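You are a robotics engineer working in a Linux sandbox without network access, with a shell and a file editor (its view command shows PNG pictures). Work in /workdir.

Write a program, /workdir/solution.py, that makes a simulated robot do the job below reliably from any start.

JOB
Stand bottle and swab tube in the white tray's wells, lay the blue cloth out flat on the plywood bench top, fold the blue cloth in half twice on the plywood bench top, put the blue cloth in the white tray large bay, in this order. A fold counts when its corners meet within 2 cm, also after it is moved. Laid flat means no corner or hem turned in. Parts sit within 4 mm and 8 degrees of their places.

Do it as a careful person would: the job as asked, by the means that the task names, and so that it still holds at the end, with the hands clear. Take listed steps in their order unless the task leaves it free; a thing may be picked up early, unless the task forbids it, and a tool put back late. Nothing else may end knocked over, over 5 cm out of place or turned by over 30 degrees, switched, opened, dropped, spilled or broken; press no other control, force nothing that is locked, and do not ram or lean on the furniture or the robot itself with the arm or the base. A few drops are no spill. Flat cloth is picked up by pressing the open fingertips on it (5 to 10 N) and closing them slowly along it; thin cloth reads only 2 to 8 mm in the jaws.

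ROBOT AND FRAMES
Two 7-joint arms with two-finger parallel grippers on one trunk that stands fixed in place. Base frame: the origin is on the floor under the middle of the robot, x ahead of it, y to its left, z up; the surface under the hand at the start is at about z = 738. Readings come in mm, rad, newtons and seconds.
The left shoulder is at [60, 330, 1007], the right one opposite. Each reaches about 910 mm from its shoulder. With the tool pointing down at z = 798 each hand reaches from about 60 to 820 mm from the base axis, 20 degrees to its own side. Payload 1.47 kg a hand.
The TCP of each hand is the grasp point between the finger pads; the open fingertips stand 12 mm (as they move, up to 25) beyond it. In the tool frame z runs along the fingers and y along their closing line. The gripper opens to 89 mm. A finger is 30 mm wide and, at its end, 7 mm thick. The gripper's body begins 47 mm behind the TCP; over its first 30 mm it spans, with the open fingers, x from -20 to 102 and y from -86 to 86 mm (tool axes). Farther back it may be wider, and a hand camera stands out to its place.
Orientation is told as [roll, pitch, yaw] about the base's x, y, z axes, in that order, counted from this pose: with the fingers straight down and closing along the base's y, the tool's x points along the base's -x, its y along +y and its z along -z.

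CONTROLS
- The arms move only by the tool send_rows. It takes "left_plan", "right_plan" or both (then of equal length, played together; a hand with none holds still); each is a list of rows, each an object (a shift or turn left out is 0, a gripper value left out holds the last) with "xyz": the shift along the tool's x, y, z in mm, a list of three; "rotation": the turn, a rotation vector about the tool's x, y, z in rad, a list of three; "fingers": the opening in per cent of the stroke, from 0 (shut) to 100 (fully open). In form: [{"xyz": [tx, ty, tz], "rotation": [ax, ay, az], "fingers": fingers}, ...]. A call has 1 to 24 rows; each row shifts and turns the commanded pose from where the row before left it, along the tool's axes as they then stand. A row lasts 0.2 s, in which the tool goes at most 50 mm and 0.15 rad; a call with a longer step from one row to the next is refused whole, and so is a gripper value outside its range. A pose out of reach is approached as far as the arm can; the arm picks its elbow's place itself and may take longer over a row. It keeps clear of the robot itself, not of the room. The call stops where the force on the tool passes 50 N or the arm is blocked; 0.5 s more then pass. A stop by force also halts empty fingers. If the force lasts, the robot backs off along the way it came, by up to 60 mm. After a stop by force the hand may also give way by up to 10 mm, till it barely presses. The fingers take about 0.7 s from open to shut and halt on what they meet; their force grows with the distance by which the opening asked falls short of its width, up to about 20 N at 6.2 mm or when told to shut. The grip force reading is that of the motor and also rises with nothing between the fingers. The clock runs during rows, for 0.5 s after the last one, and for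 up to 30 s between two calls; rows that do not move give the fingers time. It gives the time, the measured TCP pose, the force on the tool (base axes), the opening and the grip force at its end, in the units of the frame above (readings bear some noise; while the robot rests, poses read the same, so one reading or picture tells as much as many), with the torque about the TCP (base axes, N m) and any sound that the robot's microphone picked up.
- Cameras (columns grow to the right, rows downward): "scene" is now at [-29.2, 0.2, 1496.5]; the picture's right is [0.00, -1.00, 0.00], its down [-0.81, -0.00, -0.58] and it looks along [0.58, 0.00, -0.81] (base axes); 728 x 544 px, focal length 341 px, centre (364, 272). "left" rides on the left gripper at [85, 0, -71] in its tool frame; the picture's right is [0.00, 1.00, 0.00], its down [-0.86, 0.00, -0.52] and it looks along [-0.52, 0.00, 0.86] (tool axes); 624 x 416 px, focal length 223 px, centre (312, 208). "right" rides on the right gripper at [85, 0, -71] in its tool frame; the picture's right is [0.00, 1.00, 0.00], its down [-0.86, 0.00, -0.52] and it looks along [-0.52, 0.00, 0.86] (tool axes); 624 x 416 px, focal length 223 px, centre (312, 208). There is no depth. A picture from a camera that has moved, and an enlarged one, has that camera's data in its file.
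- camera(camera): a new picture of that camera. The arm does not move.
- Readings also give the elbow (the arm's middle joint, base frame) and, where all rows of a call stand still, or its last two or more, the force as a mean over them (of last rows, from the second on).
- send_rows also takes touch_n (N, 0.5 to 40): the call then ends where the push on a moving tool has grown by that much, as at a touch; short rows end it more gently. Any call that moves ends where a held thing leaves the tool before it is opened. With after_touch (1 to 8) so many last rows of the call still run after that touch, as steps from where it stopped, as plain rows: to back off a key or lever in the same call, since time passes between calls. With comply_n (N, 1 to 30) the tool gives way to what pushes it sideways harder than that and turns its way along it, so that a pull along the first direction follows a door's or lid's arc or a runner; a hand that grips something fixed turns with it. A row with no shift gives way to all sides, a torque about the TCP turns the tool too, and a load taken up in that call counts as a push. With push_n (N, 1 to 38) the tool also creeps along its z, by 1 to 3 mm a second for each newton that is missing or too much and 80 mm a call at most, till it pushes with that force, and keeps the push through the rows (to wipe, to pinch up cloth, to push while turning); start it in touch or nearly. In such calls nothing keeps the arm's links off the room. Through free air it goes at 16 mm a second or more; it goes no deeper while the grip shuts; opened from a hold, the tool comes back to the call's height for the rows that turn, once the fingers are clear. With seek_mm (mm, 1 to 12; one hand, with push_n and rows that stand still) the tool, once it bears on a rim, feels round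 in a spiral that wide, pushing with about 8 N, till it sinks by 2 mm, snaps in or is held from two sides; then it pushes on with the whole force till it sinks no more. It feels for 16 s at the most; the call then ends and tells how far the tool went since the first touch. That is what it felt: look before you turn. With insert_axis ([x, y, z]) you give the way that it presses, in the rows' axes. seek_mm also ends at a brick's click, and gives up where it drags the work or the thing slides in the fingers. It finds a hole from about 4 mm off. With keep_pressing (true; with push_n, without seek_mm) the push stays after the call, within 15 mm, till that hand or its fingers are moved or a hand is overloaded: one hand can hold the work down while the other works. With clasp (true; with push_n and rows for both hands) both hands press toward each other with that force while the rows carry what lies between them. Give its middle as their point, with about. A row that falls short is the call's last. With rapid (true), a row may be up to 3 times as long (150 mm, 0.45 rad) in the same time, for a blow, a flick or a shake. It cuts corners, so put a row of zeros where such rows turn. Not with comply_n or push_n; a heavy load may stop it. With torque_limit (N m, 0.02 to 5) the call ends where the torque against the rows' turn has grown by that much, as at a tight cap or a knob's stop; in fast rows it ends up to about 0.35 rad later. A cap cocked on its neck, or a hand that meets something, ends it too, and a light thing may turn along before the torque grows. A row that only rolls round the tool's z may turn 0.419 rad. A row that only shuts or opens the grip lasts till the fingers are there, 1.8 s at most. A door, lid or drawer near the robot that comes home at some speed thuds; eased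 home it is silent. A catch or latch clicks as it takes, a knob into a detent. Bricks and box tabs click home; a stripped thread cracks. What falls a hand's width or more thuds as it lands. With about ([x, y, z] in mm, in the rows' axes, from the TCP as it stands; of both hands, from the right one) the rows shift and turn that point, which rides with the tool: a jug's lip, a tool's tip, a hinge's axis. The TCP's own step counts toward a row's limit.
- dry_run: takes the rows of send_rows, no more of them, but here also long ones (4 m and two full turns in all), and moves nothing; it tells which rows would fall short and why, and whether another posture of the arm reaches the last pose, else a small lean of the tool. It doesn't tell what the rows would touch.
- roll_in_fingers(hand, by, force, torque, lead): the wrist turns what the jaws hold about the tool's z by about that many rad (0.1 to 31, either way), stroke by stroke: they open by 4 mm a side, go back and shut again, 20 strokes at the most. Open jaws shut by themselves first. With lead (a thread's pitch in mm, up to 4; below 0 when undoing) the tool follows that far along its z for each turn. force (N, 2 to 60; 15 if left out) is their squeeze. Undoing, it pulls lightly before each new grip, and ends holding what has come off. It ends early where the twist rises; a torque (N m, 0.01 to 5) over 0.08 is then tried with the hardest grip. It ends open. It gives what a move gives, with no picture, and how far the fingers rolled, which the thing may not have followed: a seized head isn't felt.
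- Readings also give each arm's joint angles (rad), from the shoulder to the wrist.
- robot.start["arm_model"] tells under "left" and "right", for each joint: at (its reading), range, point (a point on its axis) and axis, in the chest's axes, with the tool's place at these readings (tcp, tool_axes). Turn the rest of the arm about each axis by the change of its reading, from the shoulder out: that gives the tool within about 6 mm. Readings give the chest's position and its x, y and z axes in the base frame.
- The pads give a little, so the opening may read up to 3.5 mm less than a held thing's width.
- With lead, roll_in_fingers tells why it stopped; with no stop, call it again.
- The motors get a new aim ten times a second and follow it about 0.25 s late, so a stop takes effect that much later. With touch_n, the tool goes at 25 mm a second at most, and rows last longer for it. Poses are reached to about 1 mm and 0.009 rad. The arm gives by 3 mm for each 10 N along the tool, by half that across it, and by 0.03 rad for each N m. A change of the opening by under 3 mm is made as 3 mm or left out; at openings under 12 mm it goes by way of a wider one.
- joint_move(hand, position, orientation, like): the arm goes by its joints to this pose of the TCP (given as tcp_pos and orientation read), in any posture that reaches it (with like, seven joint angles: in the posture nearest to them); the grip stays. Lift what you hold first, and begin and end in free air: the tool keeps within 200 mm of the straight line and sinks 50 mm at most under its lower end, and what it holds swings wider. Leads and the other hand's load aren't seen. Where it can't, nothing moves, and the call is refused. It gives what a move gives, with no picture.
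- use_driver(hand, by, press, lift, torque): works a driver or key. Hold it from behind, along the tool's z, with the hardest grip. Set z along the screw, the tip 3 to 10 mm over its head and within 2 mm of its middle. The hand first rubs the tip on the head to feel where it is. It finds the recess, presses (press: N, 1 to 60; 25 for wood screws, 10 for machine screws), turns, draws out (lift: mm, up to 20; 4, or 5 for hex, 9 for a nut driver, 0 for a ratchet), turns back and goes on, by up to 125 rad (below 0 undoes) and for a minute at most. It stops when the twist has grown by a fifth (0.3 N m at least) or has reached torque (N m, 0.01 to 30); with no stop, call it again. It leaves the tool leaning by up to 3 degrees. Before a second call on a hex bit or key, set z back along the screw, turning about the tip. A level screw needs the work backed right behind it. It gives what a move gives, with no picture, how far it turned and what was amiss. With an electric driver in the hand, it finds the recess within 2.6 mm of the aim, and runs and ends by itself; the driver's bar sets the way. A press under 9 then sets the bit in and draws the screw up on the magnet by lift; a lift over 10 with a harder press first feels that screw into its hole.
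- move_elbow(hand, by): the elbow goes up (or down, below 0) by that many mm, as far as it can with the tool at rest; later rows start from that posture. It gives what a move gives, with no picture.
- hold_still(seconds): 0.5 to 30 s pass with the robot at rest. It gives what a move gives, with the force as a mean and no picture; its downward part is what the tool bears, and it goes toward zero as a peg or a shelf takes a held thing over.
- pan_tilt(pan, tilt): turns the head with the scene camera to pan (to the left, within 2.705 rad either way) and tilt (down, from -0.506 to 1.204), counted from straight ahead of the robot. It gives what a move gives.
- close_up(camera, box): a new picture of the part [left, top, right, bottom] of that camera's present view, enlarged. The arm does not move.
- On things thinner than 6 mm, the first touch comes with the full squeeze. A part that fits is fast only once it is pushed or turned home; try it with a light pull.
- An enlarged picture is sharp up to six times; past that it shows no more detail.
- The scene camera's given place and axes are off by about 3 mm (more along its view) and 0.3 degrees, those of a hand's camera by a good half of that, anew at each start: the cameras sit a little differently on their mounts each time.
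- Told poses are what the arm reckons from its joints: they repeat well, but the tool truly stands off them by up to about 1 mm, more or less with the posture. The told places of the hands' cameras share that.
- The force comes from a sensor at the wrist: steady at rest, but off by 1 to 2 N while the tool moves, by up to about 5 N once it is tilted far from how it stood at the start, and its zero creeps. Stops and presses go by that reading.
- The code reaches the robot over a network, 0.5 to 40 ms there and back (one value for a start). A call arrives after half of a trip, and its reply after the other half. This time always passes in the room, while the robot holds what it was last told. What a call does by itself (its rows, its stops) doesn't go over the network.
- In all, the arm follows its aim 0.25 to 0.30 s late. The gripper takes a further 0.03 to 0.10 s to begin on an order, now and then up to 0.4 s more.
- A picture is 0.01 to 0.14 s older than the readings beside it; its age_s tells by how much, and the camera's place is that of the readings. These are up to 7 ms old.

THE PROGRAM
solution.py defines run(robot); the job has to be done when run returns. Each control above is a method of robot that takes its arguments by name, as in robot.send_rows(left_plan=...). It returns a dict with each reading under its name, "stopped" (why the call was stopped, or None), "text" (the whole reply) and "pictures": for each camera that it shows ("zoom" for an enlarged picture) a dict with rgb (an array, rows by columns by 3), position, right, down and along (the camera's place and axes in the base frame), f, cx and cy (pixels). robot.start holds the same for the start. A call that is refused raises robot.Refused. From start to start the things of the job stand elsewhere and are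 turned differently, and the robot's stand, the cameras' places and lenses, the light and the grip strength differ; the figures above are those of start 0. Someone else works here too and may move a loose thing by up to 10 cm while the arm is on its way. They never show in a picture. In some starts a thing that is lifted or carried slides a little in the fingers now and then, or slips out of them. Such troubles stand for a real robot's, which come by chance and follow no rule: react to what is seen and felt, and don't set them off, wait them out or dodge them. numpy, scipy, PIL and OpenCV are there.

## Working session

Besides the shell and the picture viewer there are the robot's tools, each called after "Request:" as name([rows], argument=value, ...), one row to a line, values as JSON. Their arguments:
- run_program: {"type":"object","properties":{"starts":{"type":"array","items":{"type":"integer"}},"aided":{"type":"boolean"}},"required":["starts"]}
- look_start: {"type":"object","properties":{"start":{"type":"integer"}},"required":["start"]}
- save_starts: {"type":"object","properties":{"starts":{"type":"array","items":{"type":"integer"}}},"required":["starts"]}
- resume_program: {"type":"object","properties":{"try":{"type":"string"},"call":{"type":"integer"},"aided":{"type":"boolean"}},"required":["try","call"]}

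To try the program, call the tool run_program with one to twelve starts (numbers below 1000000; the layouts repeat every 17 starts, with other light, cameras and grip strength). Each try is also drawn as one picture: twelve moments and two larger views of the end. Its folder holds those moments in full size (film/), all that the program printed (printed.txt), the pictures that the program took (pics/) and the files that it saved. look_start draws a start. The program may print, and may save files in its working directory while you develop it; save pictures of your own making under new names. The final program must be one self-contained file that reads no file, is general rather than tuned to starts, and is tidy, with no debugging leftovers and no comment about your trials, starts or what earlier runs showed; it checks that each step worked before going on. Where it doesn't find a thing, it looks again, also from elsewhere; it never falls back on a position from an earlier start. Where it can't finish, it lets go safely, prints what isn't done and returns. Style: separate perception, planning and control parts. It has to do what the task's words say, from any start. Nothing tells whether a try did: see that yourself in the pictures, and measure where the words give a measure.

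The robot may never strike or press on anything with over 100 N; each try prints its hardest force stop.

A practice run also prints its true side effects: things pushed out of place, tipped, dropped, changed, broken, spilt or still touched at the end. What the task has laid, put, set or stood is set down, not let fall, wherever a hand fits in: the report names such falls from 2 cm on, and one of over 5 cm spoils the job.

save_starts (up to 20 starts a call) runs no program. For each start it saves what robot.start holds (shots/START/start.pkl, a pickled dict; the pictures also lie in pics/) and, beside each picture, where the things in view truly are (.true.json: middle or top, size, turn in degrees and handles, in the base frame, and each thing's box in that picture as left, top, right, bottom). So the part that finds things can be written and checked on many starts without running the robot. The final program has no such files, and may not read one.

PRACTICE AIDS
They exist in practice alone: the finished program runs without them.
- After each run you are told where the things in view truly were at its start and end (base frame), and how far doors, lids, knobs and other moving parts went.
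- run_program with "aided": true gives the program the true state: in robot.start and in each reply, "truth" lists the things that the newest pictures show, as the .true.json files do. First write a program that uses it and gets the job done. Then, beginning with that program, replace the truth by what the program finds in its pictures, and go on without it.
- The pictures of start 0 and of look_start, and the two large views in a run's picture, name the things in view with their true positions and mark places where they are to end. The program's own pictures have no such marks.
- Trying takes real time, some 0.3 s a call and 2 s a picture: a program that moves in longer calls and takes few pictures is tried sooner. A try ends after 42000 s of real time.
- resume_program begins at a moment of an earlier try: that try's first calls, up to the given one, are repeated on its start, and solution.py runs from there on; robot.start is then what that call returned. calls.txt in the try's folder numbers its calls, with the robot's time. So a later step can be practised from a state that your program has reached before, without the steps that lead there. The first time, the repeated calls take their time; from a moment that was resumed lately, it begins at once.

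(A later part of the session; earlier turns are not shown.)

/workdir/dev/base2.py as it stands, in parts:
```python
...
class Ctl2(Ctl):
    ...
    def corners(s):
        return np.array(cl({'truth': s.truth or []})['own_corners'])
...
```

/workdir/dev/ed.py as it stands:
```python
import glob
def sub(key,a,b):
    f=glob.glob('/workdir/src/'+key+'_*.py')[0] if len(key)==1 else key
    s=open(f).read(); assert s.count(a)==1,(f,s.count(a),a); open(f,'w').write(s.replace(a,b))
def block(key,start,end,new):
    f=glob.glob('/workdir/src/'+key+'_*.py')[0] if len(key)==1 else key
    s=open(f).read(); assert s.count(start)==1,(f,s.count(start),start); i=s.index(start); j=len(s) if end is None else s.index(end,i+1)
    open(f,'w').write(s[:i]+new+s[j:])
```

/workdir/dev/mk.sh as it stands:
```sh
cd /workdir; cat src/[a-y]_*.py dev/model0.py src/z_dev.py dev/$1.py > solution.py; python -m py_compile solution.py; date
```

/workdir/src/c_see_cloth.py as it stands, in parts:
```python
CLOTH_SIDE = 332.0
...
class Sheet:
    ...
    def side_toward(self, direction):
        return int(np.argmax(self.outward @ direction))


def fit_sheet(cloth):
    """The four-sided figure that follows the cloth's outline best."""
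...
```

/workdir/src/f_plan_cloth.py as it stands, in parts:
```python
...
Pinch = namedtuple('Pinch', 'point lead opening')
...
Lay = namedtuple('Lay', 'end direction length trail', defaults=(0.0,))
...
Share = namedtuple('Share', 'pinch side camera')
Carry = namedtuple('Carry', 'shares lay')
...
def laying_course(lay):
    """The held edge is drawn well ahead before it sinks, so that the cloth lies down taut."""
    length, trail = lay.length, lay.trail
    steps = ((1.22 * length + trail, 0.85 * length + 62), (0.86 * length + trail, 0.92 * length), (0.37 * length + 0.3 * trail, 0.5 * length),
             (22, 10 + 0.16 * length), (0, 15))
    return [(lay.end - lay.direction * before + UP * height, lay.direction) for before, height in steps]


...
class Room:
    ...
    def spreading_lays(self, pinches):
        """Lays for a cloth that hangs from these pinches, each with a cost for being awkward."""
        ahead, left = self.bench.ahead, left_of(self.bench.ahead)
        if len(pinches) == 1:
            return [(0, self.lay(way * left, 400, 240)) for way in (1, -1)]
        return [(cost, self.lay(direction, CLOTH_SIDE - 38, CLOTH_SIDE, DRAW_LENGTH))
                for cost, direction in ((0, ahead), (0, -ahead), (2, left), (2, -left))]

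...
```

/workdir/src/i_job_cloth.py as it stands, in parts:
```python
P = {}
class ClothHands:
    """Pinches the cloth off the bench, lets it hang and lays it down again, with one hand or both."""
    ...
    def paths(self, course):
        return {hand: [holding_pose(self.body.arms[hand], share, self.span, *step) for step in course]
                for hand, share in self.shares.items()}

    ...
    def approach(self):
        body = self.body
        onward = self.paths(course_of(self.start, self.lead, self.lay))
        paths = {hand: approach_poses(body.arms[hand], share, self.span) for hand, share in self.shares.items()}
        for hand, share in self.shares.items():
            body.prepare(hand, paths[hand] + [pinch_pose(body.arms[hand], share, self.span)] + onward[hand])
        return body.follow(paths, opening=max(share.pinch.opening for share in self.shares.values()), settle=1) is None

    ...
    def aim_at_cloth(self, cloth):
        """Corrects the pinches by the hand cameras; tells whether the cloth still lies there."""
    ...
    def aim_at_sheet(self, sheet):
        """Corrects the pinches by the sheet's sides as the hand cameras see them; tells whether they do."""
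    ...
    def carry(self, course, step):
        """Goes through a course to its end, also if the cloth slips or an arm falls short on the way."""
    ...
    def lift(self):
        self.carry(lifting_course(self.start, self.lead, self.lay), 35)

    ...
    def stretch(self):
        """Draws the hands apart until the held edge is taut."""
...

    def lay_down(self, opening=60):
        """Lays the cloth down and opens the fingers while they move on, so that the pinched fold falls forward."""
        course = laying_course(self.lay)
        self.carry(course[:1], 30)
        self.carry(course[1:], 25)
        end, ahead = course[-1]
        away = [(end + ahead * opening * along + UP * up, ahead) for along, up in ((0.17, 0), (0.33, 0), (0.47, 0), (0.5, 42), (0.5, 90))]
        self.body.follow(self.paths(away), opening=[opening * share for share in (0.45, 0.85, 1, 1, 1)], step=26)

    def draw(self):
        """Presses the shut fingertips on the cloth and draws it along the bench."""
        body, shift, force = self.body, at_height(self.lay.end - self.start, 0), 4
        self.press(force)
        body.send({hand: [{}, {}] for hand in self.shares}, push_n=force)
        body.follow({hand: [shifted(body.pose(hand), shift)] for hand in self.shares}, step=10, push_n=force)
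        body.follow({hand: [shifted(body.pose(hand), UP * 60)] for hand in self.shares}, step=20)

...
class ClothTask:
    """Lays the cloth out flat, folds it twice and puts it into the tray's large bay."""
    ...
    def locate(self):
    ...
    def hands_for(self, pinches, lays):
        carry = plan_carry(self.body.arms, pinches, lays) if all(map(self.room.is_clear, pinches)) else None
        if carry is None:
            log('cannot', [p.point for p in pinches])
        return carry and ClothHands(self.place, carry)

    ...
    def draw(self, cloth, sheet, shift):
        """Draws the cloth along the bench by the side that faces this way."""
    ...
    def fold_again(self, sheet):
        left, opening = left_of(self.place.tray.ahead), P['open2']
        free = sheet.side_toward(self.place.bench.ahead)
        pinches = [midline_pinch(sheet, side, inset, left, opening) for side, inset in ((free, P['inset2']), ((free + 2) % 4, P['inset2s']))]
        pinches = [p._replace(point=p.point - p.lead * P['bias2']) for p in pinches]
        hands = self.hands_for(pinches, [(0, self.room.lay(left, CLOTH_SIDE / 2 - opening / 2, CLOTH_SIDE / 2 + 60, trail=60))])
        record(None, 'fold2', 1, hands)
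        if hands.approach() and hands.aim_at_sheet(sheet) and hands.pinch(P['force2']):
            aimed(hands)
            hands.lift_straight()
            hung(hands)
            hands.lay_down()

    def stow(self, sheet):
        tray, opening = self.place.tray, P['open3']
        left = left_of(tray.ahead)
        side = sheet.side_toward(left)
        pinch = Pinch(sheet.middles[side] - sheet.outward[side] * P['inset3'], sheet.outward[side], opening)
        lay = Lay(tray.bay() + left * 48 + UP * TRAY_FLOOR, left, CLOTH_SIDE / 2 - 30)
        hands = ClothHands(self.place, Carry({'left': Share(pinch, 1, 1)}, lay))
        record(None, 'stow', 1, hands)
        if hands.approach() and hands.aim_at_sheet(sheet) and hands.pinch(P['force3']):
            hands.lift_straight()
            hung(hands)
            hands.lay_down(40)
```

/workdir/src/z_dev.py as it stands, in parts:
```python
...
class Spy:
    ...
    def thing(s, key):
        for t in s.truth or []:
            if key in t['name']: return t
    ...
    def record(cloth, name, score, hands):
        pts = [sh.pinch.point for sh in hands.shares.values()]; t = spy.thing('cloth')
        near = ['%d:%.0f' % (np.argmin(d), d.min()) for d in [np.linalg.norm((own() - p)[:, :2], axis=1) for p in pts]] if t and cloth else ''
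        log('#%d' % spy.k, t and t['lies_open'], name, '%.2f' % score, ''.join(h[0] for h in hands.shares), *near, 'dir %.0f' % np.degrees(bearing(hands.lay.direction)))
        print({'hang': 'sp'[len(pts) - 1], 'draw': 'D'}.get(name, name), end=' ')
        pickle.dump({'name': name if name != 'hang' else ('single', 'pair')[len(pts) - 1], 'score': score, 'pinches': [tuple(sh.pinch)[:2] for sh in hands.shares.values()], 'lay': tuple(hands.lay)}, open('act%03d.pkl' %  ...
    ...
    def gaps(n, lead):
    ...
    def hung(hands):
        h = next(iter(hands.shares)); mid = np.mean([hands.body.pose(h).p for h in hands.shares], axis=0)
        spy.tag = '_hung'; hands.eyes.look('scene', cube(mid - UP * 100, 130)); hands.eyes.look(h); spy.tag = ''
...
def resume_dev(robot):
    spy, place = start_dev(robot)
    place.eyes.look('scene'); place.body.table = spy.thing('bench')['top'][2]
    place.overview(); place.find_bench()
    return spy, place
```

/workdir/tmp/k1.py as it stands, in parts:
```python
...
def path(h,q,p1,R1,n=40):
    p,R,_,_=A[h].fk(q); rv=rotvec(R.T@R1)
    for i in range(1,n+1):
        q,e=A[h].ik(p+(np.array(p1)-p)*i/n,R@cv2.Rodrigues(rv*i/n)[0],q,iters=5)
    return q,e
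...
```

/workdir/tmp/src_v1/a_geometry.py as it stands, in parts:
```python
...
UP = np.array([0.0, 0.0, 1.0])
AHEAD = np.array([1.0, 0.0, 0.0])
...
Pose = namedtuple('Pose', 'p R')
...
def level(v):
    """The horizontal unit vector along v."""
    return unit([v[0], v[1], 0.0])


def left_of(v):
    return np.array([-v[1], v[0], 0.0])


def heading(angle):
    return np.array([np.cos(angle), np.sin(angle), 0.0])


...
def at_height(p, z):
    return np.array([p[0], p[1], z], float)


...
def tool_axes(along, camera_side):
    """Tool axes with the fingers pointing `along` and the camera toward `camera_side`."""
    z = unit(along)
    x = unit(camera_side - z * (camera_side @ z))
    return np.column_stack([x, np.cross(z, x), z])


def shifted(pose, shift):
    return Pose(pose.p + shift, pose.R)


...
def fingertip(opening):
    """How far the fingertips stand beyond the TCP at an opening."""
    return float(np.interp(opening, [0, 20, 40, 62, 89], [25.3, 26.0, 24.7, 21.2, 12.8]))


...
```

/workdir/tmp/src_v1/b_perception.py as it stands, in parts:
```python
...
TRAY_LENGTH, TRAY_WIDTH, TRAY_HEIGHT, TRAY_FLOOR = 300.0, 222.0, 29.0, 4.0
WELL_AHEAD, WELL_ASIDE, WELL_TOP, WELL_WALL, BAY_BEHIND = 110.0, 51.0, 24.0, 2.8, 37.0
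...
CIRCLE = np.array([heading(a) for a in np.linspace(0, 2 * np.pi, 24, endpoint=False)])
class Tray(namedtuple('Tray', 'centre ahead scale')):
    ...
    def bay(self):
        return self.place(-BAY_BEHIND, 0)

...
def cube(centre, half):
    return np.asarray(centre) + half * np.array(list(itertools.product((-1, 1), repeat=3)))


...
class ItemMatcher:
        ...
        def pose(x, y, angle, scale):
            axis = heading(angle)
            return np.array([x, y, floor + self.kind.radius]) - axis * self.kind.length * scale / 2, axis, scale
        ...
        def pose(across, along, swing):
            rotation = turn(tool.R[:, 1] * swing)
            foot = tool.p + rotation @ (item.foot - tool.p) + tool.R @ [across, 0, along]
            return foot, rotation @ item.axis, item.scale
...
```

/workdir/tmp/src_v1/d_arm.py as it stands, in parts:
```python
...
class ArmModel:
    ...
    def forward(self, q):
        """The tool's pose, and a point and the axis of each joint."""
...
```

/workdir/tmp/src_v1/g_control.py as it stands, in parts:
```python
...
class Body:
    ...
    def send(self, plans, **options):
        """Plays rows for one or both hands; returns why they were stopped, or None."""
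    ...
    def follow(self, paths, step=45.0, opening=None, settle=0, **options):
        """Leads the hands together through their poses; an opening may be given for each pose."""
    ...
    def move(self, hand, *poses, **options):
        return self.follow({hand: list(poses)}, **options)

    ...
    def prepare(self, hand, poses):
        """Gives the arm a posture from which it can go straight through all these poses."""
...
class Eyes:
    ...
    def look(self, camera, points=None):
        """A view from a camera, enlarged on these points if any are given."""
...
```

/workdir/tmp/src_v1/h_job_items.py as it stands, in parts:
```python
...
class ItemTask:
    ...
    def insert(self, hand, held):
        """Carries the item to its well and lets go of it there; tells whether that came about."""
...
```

```bash
cd /workdir; ls runs/025_start11; cut -c1-200 runs/025_start11/log.txt | tail -52; python dev/view.py 4 470 $(ls runs/025_start11/snap*.pkl | tail -8)
```

```text
act005.pkl
calls.txt
film
film.png
log.txt
pics
printed.txt
snap001_scene.pkl
snap002_scene.pkl
snap003_scene.pkl
snap004_scene.pkl
snap005_scene.pkl
snap006_left.pkl
snap007_right.pkl
snap008_scene_hung.pkl
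snap009_left_hung.pkl
snap010_scene.pkl
snap011_scene.pkl
solution.py
3 camera scene snap 3 wall 0.5
4 close_up scene snap 4 wall 0.5
5 close_up scene snap 5 wall 0.6
   >> state A 0.47 [153.1 336.8 155.7 333.5] [7.3 4.6] [[537.0, 159.0, 755.0], [537.0, 160.0, 743.0], [522.0, -177.0, 745.0], [525.0, -172.0, 744.0]]
   >> #5 0.5 fold2 1.00 lr dir 89
6 send_rows t=470.8 wall 2.8 {'left_plan': 23, 'right_plan': 23} 
       left [521.8, -10.8, 855.5] F [0.0, -0.7, -1.1] o 49.9 0.0 q [0.6, 0.6, 0.0, 1.6, 0.1, 1.1, 0.5]
       right [391.1, -0.8, 853.9] F [-0.1, 0.3, 0.5] o 49.9 0.0 q [1.1, 0.1, -0.3, 2.3, -0.2, 0.6, -2.1]
7 camera left snap 6 wall 0.5
   >> sheet shift [0.5 1.5 0. ] [174.2 328.8 176.7 325.1]
8 camera right snap 7 wall 0.4
   >> sheet shift [-3.6  0.8  0. ] [151.6 335.9 154.2 332.7]
9 send_rows t=472.7 wall 1.1 {'left_plan': 2, 'right_plan': 2} 
       left [521.8, -9.7, 800.0] F [0.0, -1.0, -0.9] o 49.9 0.1 q [0.6, 0.6, 0.0, 1.6, 0.1, 1.0, 0.5]
       right [388.5, -0.3, 800.3] F [0.0, 0.3, 0.2] o 49.9 0.1 q [1.2, 0.2, -0.3, 2.3, -0.1, 0.5, -2.2]
10 send_rows t=474.6 wall 2.6 {'left_plan': 7, 'right_plan': 7, 'touch_n': 7} 
       left [521.1, -9.1, 768.7] F [0.0, -0.7, -0.9] o 49.9 0.0 q [0.6, 0.7, 0.0, 1.7, 0.1, 0.9, 0.5]
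       right [388.7, 0.3, 769.0] F [0.1, 0.7, 0.4] o 49.9 0.0 q [1.1, 0.3, -0.3, 2.3, -0.1, 0.4, -2.2]
11 send_rows t=478.4 wall 10.4 {'left_plan': 12, 'right_plan': 12, 'push_n': 7} 
       left [522.8, -11.1, 769.7] F [-0.6, -1.8, 7.3] o 12.7 2.9 q [0.6, 0.7, 0.0, 1.7, 0.1, 0.9, 0.5]
       right [390.5, 1.1, 770.3] F [-1.1, 0.0, 7.7] o 13.2 2.7 q [1.1, 0.3, -0.3, 2.3, -0.1, 0.4, -2.2]
12 send_rows t=484.4 wall 31.9 {'left_plan': 3, 'right_plan': 3} 
       left [522.4, -10.4, 769.5] F [-0.5, -1.4, 4.6] o 4.1 8.8 q [0.6, 0.7, 0.0, 1.6, 0.1, 0.9, 0.5]
       right [389.2, 1.1, 770.2] F [-0.1, 0.7, 3.5] o 4.3 7.9 q [1.1, 0.3, -0.3, 2.3, -0.1, 0.4, -2.2]
   >> pinched [4.1, 4.3]
   >> layers [1. 0. 3. 2.]
13 send_rows t=487.1 wall 13.6 {'left_plan': 10, 'right_plan': 10} 
       left [521.7, -8.6, 948.2] F [-0.1, -0.8, -1.0] o 4.1 8.4 q [0.6, 0.5, 0.0, 1.4, 0.0, 1.3, 0.5]
       right [388.2, 0.0, 950.7] F [-0.3, 0.3, 0.2] o 4.3 7.2 q [1.1, -0.1, -0.3, 2.2, -0.2, 1.0, -2.2]
14 send_rows t=489.2 wall 9.2 {'left_plan': 7, 'right_plan': 7} 
       left [524.1, -99.4, 950.8] F [0.0, -0.7, -1.2] o 4.1 7.4 q [0.7, 0.6, 0.1, 1.2, 0.1, 1.3, 0.7]
       right [390.5, -97.8, 951.6] F [-0.3, 0.3, 0.1] o 4.3 7.4 q [1.1, -0.3, -0.4, 2.4, -0.3, 0.9, -2.3]
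15 close_up scene snap 8 wall 0.9
16 camera left snap 9 wall 0.8
17 send_rows t=490.8 wall 7.2 {'left_plan': 3, 'right_plan': 3} 
       left [520.3, -158.7, 949.2] F [-0.2, -0.6, -0.8] o 4.1 7.9 q [0.7, 0.6, 0.1, 1.3, 0.1, 1.1, 0.7]
       right [388.8, -160.9, 949.2] F [0.0, 0.1, 0.6] o 4.3 7.2 q [1.0, -0.4, -0.5, 2.5, -0.3, 1.0, -2.4]
18 send_rows t=494.9 wall 19.2 {'left_plan': 14, 'right_plan': 14} 
       left [528.9, 69.6, 782.6] F [-1.4, -0.9, -0.6] o 4.1 7.9 q [0.5, 0.6, 0.0, 1.8, 0.1, 0.9, 0.4]
       right [393.1, 71.7, 782.5] F [1.1, 0.4, 0.9] o 4.3 7.7 q [1.2, 0.4, -0.3, 2.1, 0.0, 0.5, -2.2]
19 send_rows t=497.7 wall 3.6 {'left_plan': 7, 'right_plan': 7} 
       left [529.7, 99.1, 871.7] F [0.0, -0.7, -1.0] o 60.0 0.1 q [0.4, 0.4, 0.0, 1.8, 0.1, 1.1, 0.4]
       right [394.9, 102.0, 871.7] F [-0.4, 0.1, 0.5] o 60.5 0.1 q [1.2, 0.3, -0.3, 2.0, -0.0, 0.8, -2.1]
20 send_rows t=499.1 wall 0.7 {'left_plan': 4, 'right_plan': 4} 
       left [530.0, 99.9, 1012.0] F [0.2, -0.7, -1.3] o 60.0 0.0 q [0.4, 0.3, 0.0, 1.6, 0.0, 1.4, 0.4]
       right [395.3, 101.5, 1011.0] F [0.0, 0.9, 0.0] o 60.5 0.1 q [1.2, 0.2, -0.2, 1.7, -0.1, 1.2, -2.2]
21 send_rows t=503.0 wall 2.0 {'left_plan': 17, 'right_plan': 17} 
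       left [328.8, 478.2, 1012.6] F [-0.1, -0.7, -0.8] o 60.0 0.1 q [0.1, -0.7, -0.5, 2.4, -0.3, 1.4, -1.0]
       right [327.8, -480.3, 1012.6] F [-0.1, 0.5, 0.1] o 60.5 0.1 q [0.4, -0.8, -0.7, 2.4, -0.4, 1.4, -0.8]
22 close_up scene snap 10 wall 0.6
23 close_up scene snap 11 wall 0.6
   >> state A 0.25 [167.9 163.4 166.8 167.5] [ 9.9 10.6] [[541.0, -61.0, 743.0], [533.0, -74.0, 743.0], [541.0, -79.0, 745.0], [539.0, -78.0, 749.0]]
```

View /workdir/tmp/a.png

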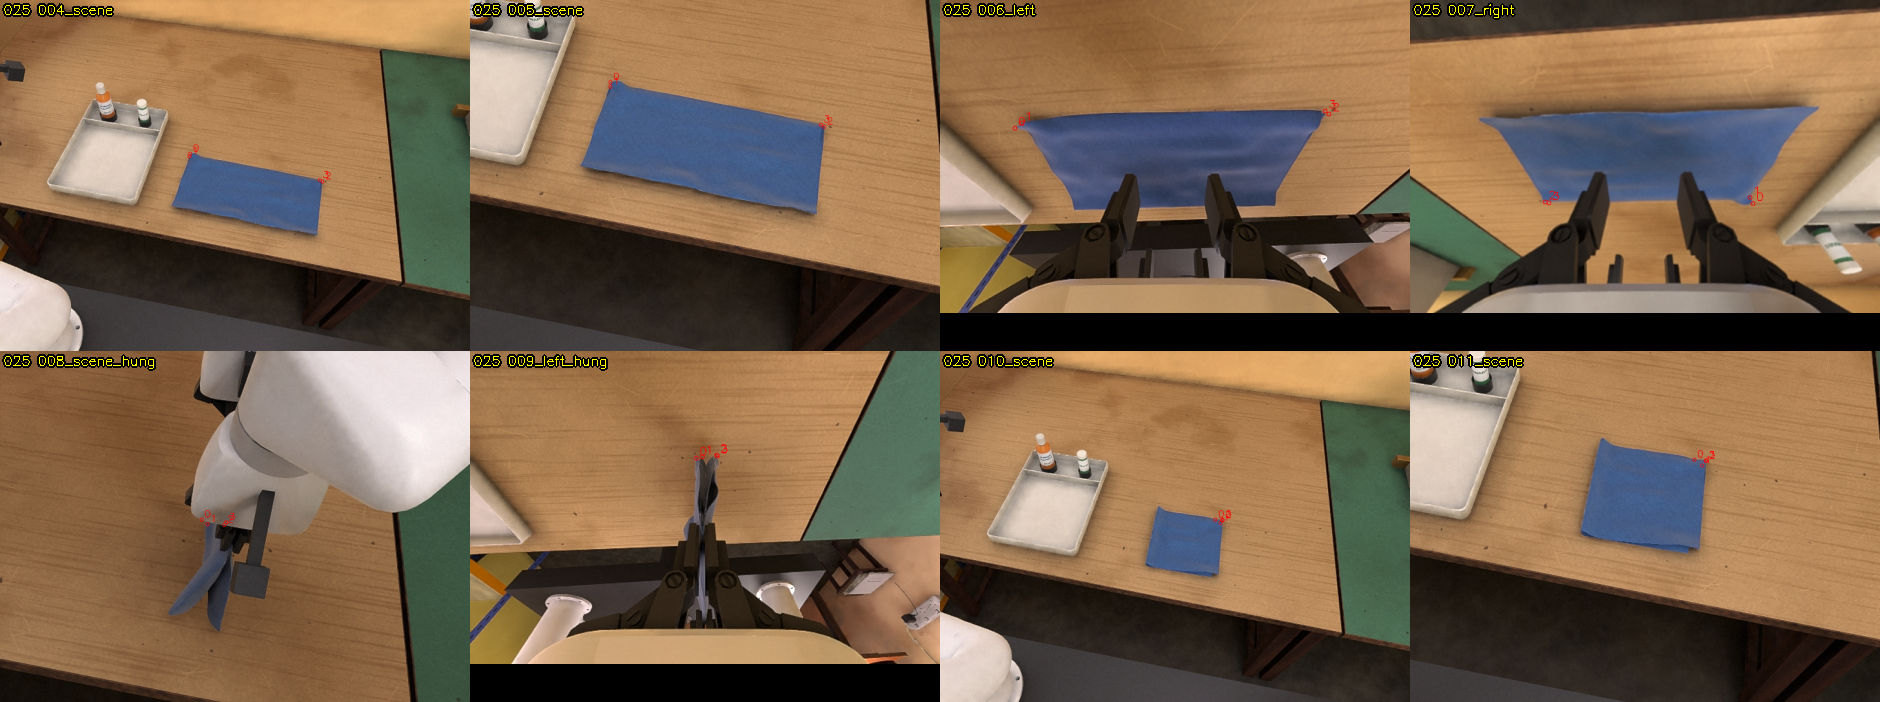

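```bash
cd /workdir; cat > tmp/e.py <<'EOF'
import sys; sys.path.insert(0,'dev')
from ed import *
block('i',"    def lay_down(self","    def draw(self):","""    def lay_down(self):
        course = laying_course(self.lay)
        self.carry(course[:1], 30)
        self.carry(course[1:], 25)
        self.let_go(60)

    def let_go(self, opening):
        \"\"\"Opens the fingers while they move on, so that the pinched fold falls forward.\"\"\"
        end, ahead = laying_course(self.lay)[-1]
        away = [(end + ahead * opening * along + UP * up, ahead) for along, up in ((0.17, 0), (0.33, 0), (0.47, 0), (0.5, 42), (0.5, 90))]
        self.body.follow(self.paths(away), opening=[opening * share for share in (0.45, 0.85, 1, 1, 1)], step=26)

""")
block('i',"    def stow(self",None,"""    def stow(self, sheet):
        tray, opening = self.place.tray, P['open3']
        left = left_of(tray.ahead)
        side = sheet.side_toward(left)
        pinch = Pinch(sheet.middles[side] - sheet.outward[side] * (P['inner3'] - opening / 2), sheet.outward[side], opening)
        lay = Lay(tray.bay() + left * 50 + UP * TRAY_FLOOR, left, CLOTH_SIDE / 2 - 30)
        hands = ClothHands(self.place, Carry({'left': Share(pinch, 1, 1)}, lay))
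        record(None, 'stow', 1, hands)
        if hands.approach() and hands.aim_at_sheet(sheet) and hands.pinch(P['force3'], P['pin3']):
            print('o', self.body.opening('left'), end=' ')
            start = at_height(self.body.pose('left').p, self.body.table)
            high = UP * P['high3']
            hands.carry([(start + hands.lead * 10 + UP * 25, hands.lead), (start + hands.lead * 50 + high, hands.lead), (lay.end - left * 90 + high, left)], 15)
            hung(hands)
            hands.carry([(lay.end - left * 25 + high, left), laying_course(lay)[-1]], 15)
            hands.let_go(34)
""")
sub('i',"""self.room.lay(left, CLOTH_SIDE / 2 - opening / 2, CLOTH_SIDE / 2 + 60, trail=60)""","""Lay(self.place.tray.place(-BAY_BEHIND, -TRAY_WIDTH / 2 - 105), left, CLOTH_SIDE / 2 - opening / 2, 60)""")
EOF
python tmp/e.py
cat > dev/x8.py <<'EOF'
def run(robot):
    spy, place = resume_dev(robot); task = ClothTask(place)
    P.update(open2=50, inset2=16, inset2s=16, force2=7, bias2=2, close=3.5, open3=40, inner3=30, force3=7, pin3=1, high3=55)
    cloth = task.locate(); o = np.array(spy.thing('cloth')['own_corners']); spy.layer = np.array([1, 0, 0, 1.]) + spy.layer
    task.fold_again(fit_sheet(cloth)); cloth = task.locate(); gaps(2, left_of(place.bench.ahead))
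    task.stow(fit_sheet(cloth)); task.locate(); gaps(3, left_of(place.bench.ahead))
EOF
sh dev/mk.sh x8
```

```text
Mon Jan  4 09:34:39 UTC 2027
```

Request:
resume_program(try="021_start11", call=239, aided=true)

```text
start 11: the program ran to its end; ended at 530 s after 44 calls; force stops 0; side effects: none; picture: runs/026_start11/film.png
truly, at the start (base frame, mm): orange cleaner bottle middle [392.0, -150.0, 760.0], turned -71.0 degrees; green swab tube middle [392.0, -240.0, 755.0], turned -106.0 degrees; blue cloth middle [588.0, -188.0, 763.0], its own corners [[706.0, -255.0, 743.0], [664.0, -170.0, 743.0], [518.0, -122.0, 745.0], [538.0, -242.0, 763.0]], 27% lying open; plywood bench top top [711.0, 254.0, 742.0], turned -91.0 degrees; white tray large bay top [482.0, 359.0, 746.0], turned -91.0 degrees; white cleaning tray middle [519.0, 359.0, 756.0], turned -91.0 degrees
truly, at the end (base frame, mm): orange cleaner bottle middle [629.0, 407.0, 805.0], turned -64.0 degrees; green swab tube middle [626.0, 302.0, 786.0], turned -76.0 degrees; blue cloth middle [484.0, 345.0, 749.0], its own corners [[563.0, 270.0, 746.0], [558.0, 265.0, 749.0], [566.0, 264.0, 751.0], [561.0, 263.0, 753.0]], 26% lying open; plywood bench top top [711.0, 254.0, 742.0], turned -91.0 degrees; white tray large bay top [482.0, 359.0, 746.0], turned -91.0 degrees; white cleaning tray middle [518.0, 358.0, 756.0], turned -91.0 degrees
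50 fold2 aim -2 -2 o 4.1 4.1 26 G2=20 (-14 -6 0) (5 -6 6) (6 -8 2) stow o 3.6 26 G3=8 (-5 -5 -3) (2 -3 4) (1 -8 2)
```

```bash
cd /workdir; cut -c1-130 runs/026_start11/log.txt | tail -24; python dev/view.py 3 520 $(ls runs/026_start11/snap*.pkl | tail -6)
```

```text
       left [473.0, 151.2, 798.5] F [-0.1, -0.7, -0.9] o 40.1 0.1 q [-0.9, 0.8, 1.3, 2.2, -1.0, 1.0, -2.1]
29 send_rows t=511.8 wall 2.2 {'left_plan': 6, 'touch_n': 7} 
       left [473.1, 149.7, 768.6] F [-0.2, -0.6, -0.6] o 40.1 0.1 q [-0.8, 0.8, 1.2, 2.2, -1.1, 0.9, -2.0]
30 send_rows t=514.3 wall 11.7 {'left_plan': 10, 'push_n': 7} 
       left [474.0, 136.4, 769.2] F [0.3, 1.7, 7.9] o 13.7 5.7 q [-0.7, 0.8, 1.2, 2.2, -1.1, 0.9, -2.0]
31 send_rows t=516.1 wall 8.9 {'left_plan': 3} 
       left [473.3, 136.0, 768.8] F [-0.8, 0.6, 4.2] o 3.6 28.1 q [-0.7, 0.8, 1.2, 2.2, -1.1, 0.9, -2.0]
   >> pinched [3.6]
32 send_rows t=519.7 wall 10.8 {'left_plan': 15} 
       left [478.7, 321.2, 824.4] F [-0.3, -0.7, -1.2] o 3.6 27.8 q [-1.4, 0.8, 1.5, 2.3, -1.0, 1.0, -2.4]
33 close_up scene snap 13 wall 0.9
34 camera left snap 14 wall 0.7
35 send_rows t=522.2 wall 11.1 {'left_plan': 9} 
       left [481.4, 410.9, 786.4] F [-0.1, -1.1, -1.1] o 3.6 27.9 q [-1.5, 0.8, 1.4, 2.3, -1.1, 1.0, -2.6]
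36 send_rows t=524.2 wall 3.9 {'left_plan': 7} 
       left [481.0, 428.3, 876.4] F [-0.1, -0.5, -1.0] o 33.6 0.1 q [-1.7, 0.8, 1.6, 2.2, -0.9, 1.2, -2.7]
37 send_rows t=525.7 wall 0.7 {'left_plan': 4} 
       left [480.8, 427.5, 1012.2] F [0.0, -0.6, -1.0] o 34.1 0.0 q [-1.8, 0.8, 1.9, 2.0, -0.7, 1.5, -2.8]
38 send_rows t=529.9 wall 1.8 {'left_plan': 18} 
       left [330.3, 480.0, 1011.6] F [0.1, -1.0, -0.9] o 33.6 0.0 q [-2.7, 0.8, 2.4, 2.4, -0.5, 1.4, -0.8]
39 close_up scene snap 15 wall 0.6
40 camera scene snap 16 wall 0.5
41 close_up scene snap 17 wall 0.5
   >> state A 0.26 [174.  172.8 171.5 165.6] [7.3 5. ] [[563.0, 270.0, 746.0], [558.0, 265.0, 749.0], [566.0, 264.0, 751.0], [561.
```

View /workdir/tmp/a.png

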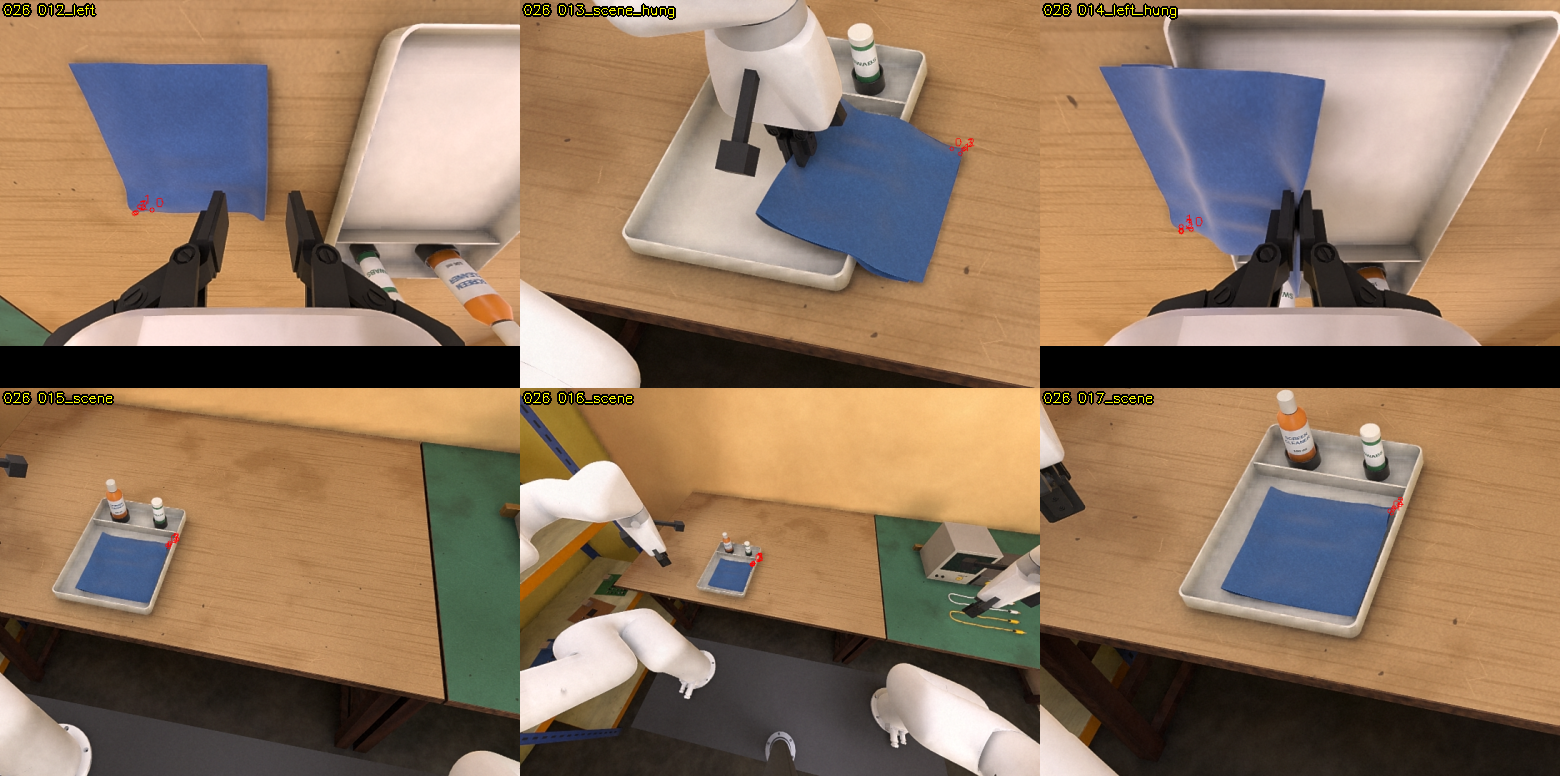

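```bash
cd /workdir; for s in 0 1 2 3 4 5 6 7 8 9 10 11; do echo -n "$s: "; grep pinched runs/021_start$s/log.txt | sed 's/.*pinched //' | tr '\n' ' '; echo; done
cat > dev/x9.py <<'EOF'
def run(robot):
    spy, place = resume_dev(robot); task = ClothTask(place)
    P.update(close=3.5)
    cloth = task.locate(); gaps(0, None); sheet = fit_sheet(cloth)
    side = sheet.side_toward(-AHEAD); out = sheet.outward[side]; along = sheet.lines[side][1]
    pinches = [Pinch(sheet.corners[side] + along * 20 - out * (24 - 17), out, 34), Pinch(sheet.corners[(side + 1) % 4] - along * 20 - out * (18 - 17), out, 34)]
    hands = task.hands_for(pinches, task.room.spreading_lays(pinches))
    if hands.approach() and hands.aim_at_cloth(cloth):
        print(hands.pinch(7, 1), [(h, place.body.opening(h), s.pinch.point) for h, s in hands.shares.items()])
        for h in hands.shares: place.eyes.look(h, cube(place.body.pose(h).p - UP * 20, 30))
        hands.lift(); hands.stretch(); hung(hands); hands.lay_down()
    task.locate(); gaps(0, None)
EOF
sh dev/mk.sh x9
```

```text
0: [2.9] [3.2, 2.9] [3.5, 2.9] [2.6, 2.9] [2.6, 2.6] [2.6] [3.5] 
1: [3.2] [9.2, 2.9] [2.3, 12.4] [3.2, 2.9] [2.0, 3.6] [2.3, 2.3] [2.3] [4.3] 
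2: [2.3] [4.0, 5.9] [2.3, 2.9] [2.3, 2.3] [12.8] [6.5] 
3: [3.1] [7.5, 3.1] [2.4, 12.2] [6.1, 3.1] [2.4, 2.7] [2.4, 2.0] [2.4] [3.7] 
4: [2.2] [2.2, 2.2] [12.9, 2.2] [3.0, 3.3] [3.0, 2.2] [2.2, 1.9] [8.1] [3.3] 
5: [2.9] [2.9, 2.9] [3.5, 2.4] [2.0, 2.0] [2.4] [7.7] 
6: [4.3, 3.2] [2.4, 2.0] [2.0, 2.4] [2.4, 2.0] [3.6] [4.3] 
7: [3.2] [3.6] [2.8] [2.4, 4.4] [4.0, 2.4] [4.0, 2.4] [2.4, 3.2] [4.0, 2.4] 
8: [2.4] [2.9, 0.0] [2.4, 1.6] [2.4, 4.0] [1.9, 2.4] [1.9, 2.4] [1.9] [8.4] 
9: [2.9] [12.5, 3.6] [2.3, 3.9] [8.8, 2.3] [2.3, 2.1] [2.3, 2.1] [2.1] [2.9] 
10: [2.4] [3.2, 12.0] [0.0, 2.9] [2.9, 2.9] [3.2, 2.9] [2.4, 2.4] [2.4, 2.9] [2.4, 1.9] 
11: [3.1] [3.6, 2.4] [2.4, 6.7] [2.9, 2.9] [4.3, 2.4] [2.4, 3.1] [1.9, 1.9] [4.1] [4.1] 
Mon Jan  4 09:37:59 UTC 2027
```

Request:
resume_program(try="021_start9", call=205, aided=true)

```text
start 9: the program ran to its end; ended at 452 s after 30 calls; force stops 0; side effects: none; picture: runs/027_start9/film.png
truly, at the start (base frame, mm): orange cleaner bottle middle [377.0, -159.0, 764.0], turned -95.0 degrees; green swab tube middle [368.0, -230.0, 758.0], turned -112.0 degrees; blue cloth middle [539.0, -197.0, 766.0], its own corners [[655.0, -269.0, 746.0], [617.0, -182.0, 746.0], [471.0, -121.0, 750.0], [481.0, -253.0, 752.0]], 28% lying open; plywood bench top top [683.0, 240.0, 745.0], turned -94.0 degrees; white tray large bay top [458.0, 355.0, 749.0], turned -94.0 degrees; white cleaning tray middle [495.0, 353.0, 760.0], turned -94.0 degrees
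truly, at the end (base frame, mm): orange cleaner bottle middle [609.0, 398.0, 809.0], turned -80.0 degrees; green swab tube middle [597.0, 294.0, 790.0], turned -66.0 degrees; blue cloth middle [467.0, -2.0, 747.0], its own corners [[616.0, -184.0, 746.0], [629.0, 129.0, 772.0], [322.0, 176.0, 754.0], [289.0, -149.0, 746.0]], 97% lying open; plywood bench top top [683.0, 240.0, 745.0], turned -94.0 degrees; white tray large bay top [456.0, 360.0, 749.0], turned -96.0 degrees; white cleaning tray middle [493.0, 356.0, 760.0], turned -96.0 degrees; test monitor middle [649.0, -659.0, 842.0], turned -94.0 degrees
98 z [ 1. 27.  5.  1.] sides [314. 317. 331. 331.] diag 469 445 [427] missed False [('left', 30.4, array([322.8, 156.7, 747. ])), ('right', 29.9, array([ 291.5, -133.9,  747. ]))]
97 z [ 1. 27.  9.  1.] sides [314. 311. 327. 329.] diag 465 440
```

```bash
cd /workdir; python dev/view.py 3 520 $(ls runs/027_start9/snap*.pkl | tail -6)
```

```text
(no output)
```

View /workdir/tmp/a.png

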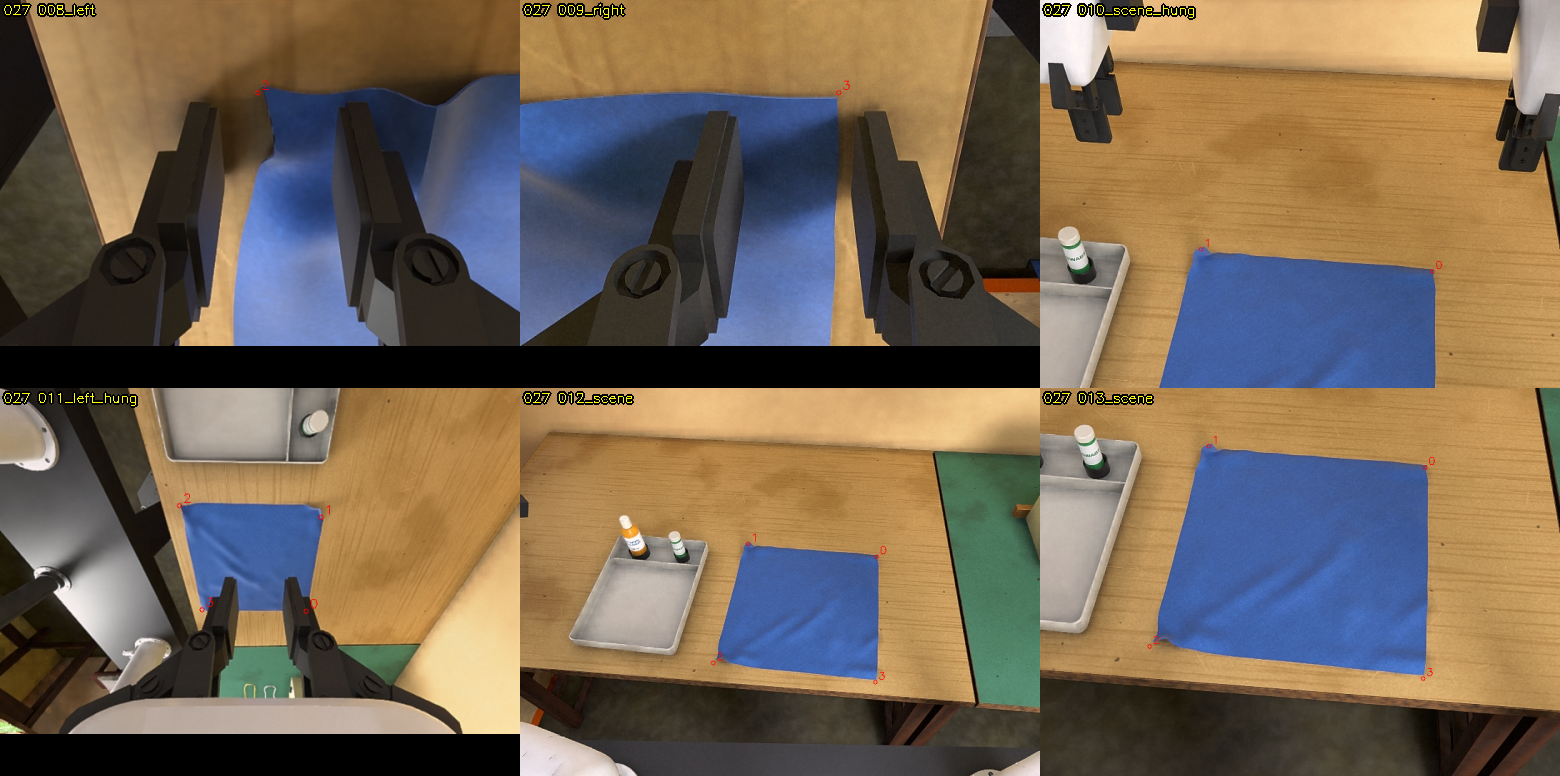

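```bash
cd /workdir; grep pinched runs/027_start9/log.txt
cat >> src/z_dev.py <<'EOF'


def peek(place, hand, point, sides, height=45, half=45):
    for a in sides:
        pose = Pose(point - heading(a) * 35 + UP * (height + 25), tool_axes(-UP, heading(a)))
        place.body.prepare(hand, [pose]); place.body.move(hand, shifted(pose, UP * 60), pose, opening=80, settle=1)
        place.eyes.look(hand, point + CIRCLE * half + UP * 10)
EOF
cat > dev/x9.py <<'EOF'
def run(robot):
    spy, place = resume_dev(robot); task = ClothTask(place)
    cloth = task.locate(); o = np.array(spy.thing('cloth')['own_corners'])
    peek(place, 'left', at_height(o[1], place.body.table) + [-5, 5, 0], [0.8, -0.8, -2.3, -3.9])
EOF
sh dev/mk.sh x9
```

```text
   >> pinched [2.3, 0.0]
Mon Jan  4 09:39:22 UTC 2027
```

Request:
resume_program(try="021_start9", call=205, aided=true)

```text
start 9: the program ran to its end; ended at 427 s after 18 calls; force stops 0; side effects: none; picture: runs/028_start9/film.png
truly, at the start (base frame, mm): orange cleaner bottle middle [377.0, -159.0, 764.0], turned -95.0 degrees; green swab tube middle [368.0, -230.0, 758.0], turned -112.0 degrees; blue cloth middle [539.0, -197.0, 766.0], its own corners [[655.0, -269.0, 746.0], [617.0, -182.0, 746.0], [471.0, -121.0, 750.0], [481.0, -253.0, 752.0]], 28% lying open; plywood bench top top [683.0, 240.0, 745.0], turned -94.0 degrees; white tray large bay top [458.0, 355.0, 749.0], turned -94.0 degrees; white cleaning tray middle [495.0, 353.0, 760.0], turned -94.0 degrees
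truly, at the end (base frame, mm): green swab tube middle [597.0, 294.0, 790.0], turned -66.0 degrees; blue cloth middle [469.0, -3.0, 746.0], its own corners [[620.0, -182.0, 746.0], [632.0, 131.0, 772.0], [319.0, 178.0, 750.0], [290.0, -152.0, 746.0]], 98% lying open; plywood bench top top [683.0, 240.0, 745.0], turned -94.0 degrees; white tray large bay top [456.0, 360.0, 749.0], turned -96.0 degrees; white cleaning tray middle [493.0, 356.0, 760.0], turned -96.0 degrees; test monitor middle [649.0, -659.0, 842.0], turned -94.0 degrees
98
```

```bash
cd /workdir; python dev/view.py 2 624 $(ls runs/028_start9/snap*.pkl | tail -4)
```

```text
(no output)
```

View /workdir/tmp/a.png

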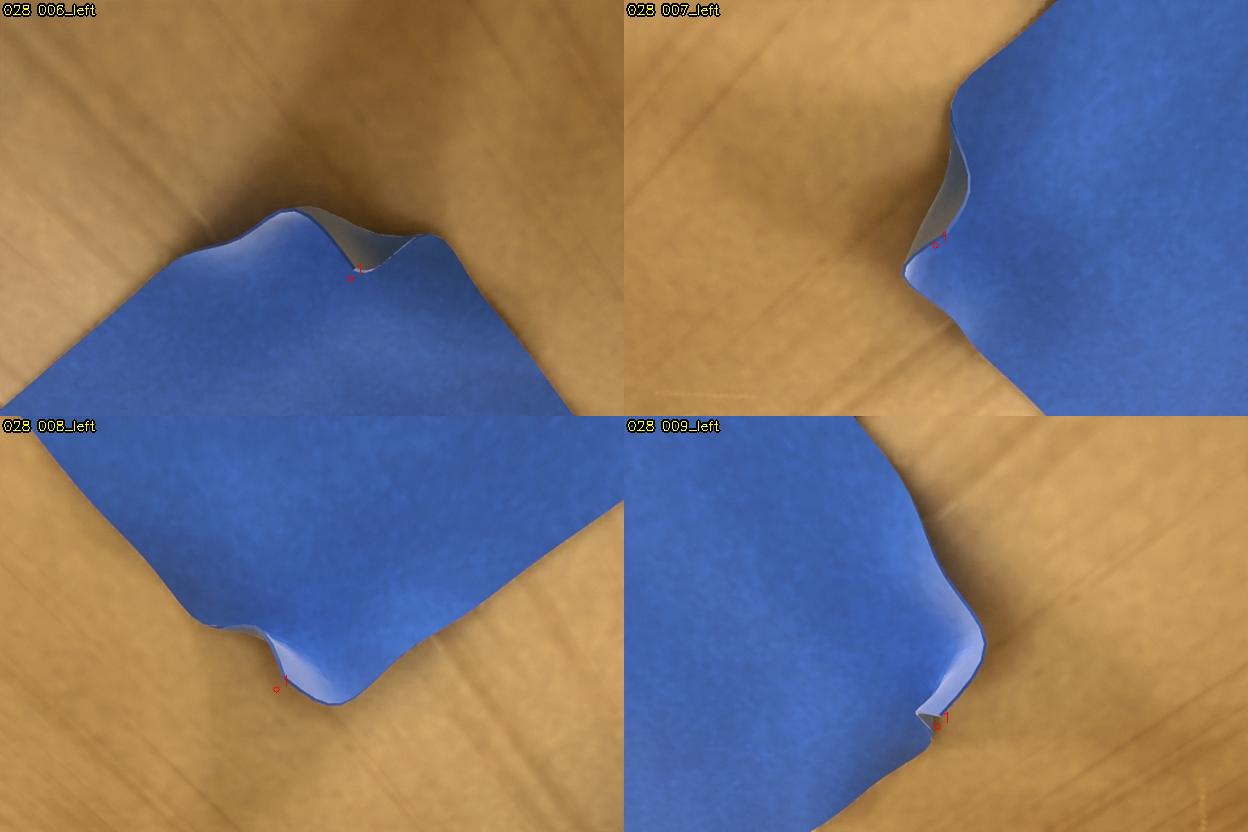

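```bash
cd /workdir; cat > dev/x9.py <<'EOF'
def run(robot):
    spy, place = resume_dev(robot); task = ClothTask(place); body = place.body; hand = 'left'
    cloth = task.locate(); o = np.array(spy.thing('cloth')['own_corners'])
    c = at_height(o[0] + o[2] - o[3], body.table); out = level(c - o[3]); R = tool_axes(-UP, -out)
    def at(inset, h): return Pose(c - out * inset + UP * (h + fingertip(0)), R)
    def look(tag):
        body.move(hand, shifted(body.pose(hand), UP * 40), step=15, settle=2); place.eyes.look(hand, c + CIRCLE * 50)
        p = np.array(spy.thing('cloth')['own_corners'])[1] - c; print(tag, '(%.0f %.0f %.0f)' % (p @ out, p @ left_of(out), p[2]), end=' ')
    body.prepare(hand, [at(70, 100)]); body.move(hand, at(70, 100), at(70, 20), opening=0); look('start')
    body.move(hand, at(70, 6), step=10); body.move(hand, at(20, 6), step=6); look('sweep')
    for inset, f, n in ((22, 6, 3), (22, 6, 72), (22, 30, 8), (8, 30, 8), (40, 30, 8)):
        body.move(hand, at(70, 30), at(70, 6), step=10); body.move(hand, at(inset, 6), at(inset, 1), step=6)
        body.send({hand: [{}] * n}, push_n=f); look('%d/%dN/%d' % (inset, f, n))
    spy.hold_still(seconds=15); look('wait')
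EOF
sh dev/mk.sh x9
```

```text
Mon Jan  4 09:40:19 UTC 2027
```

Request:
resume_program(try="021_start9", call=205, aided=true)

```text
start 9: the program ran to its end; ended at 489 s after 45 calls; force stops 0; side effects: none; picture: runs/029_start9/film.png
truly, at the start (base frame, mm): orange cleaner bottle middle [377.0, -159.0, 764.0], turned -95.0 degrees; green swab tube middle [368.0, -230.0, 758.0], turned -112.0 degrees; blue cloth middle [539.0, -197.0, 766.0], its own corners [[655.0, -269.0, 746.0], [617.0, -182.0, 746.0], [471.0, -121.0, 750.0], [481.0, -253.0, 752.0]], 28% lying open; plywood bench top top [683.0, 240.0, 745.0], turned -94.0 degrees; white tray large bay top [458.0, 355.0, 749.0], turned -94.0 degrees; white cleaning tray middle [495.0, 353.0, 760.0], turned -94.0 degrees
truly, at the end (base frame, mm): orange cleaner bottle middle [609.0, 398.0, 809.0], turned -80.0 degrees; green swab tube middle [597.0, 294.0, 790.0], turned -66.0 degrees; blue cloth middle [486.0, 8.0, 746.0], its own corners [[628.0, -178.0, 746.0], [670.0, 150.0, 761.0], [345.0, 196.0, 750.0], [301.0, -134.0, 746.0]], 100% lying open; plywood bench top top [683.0, 240.0, 745.0], turned -94.0 degrees; white tray large bay top [456.0, 360.0, 749.0], turned -96.0 degrees; white cleaning tray middle [493.0, 356.0, 760.0], turned -96.0 degrees; test monitor middle [649.0, -659.0, 842.0], turned -94.0 degrees
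98 start (-24 -2 27) sweep (6 1 54) 22/6N/3 (12 0 14) 22/6N/72 (11 -0 15) 22/30N/8 (12 -4 16) 8/30N/8 (19 -8 24) 40/30N/8 (17 -12 16) wait (17 -12 16)
```

```bash
cd /workdir; python dev/view.py 4 400 $(ls runs/029_start9/snap*.pkl | tail -8)
```

```text
(no output)
```

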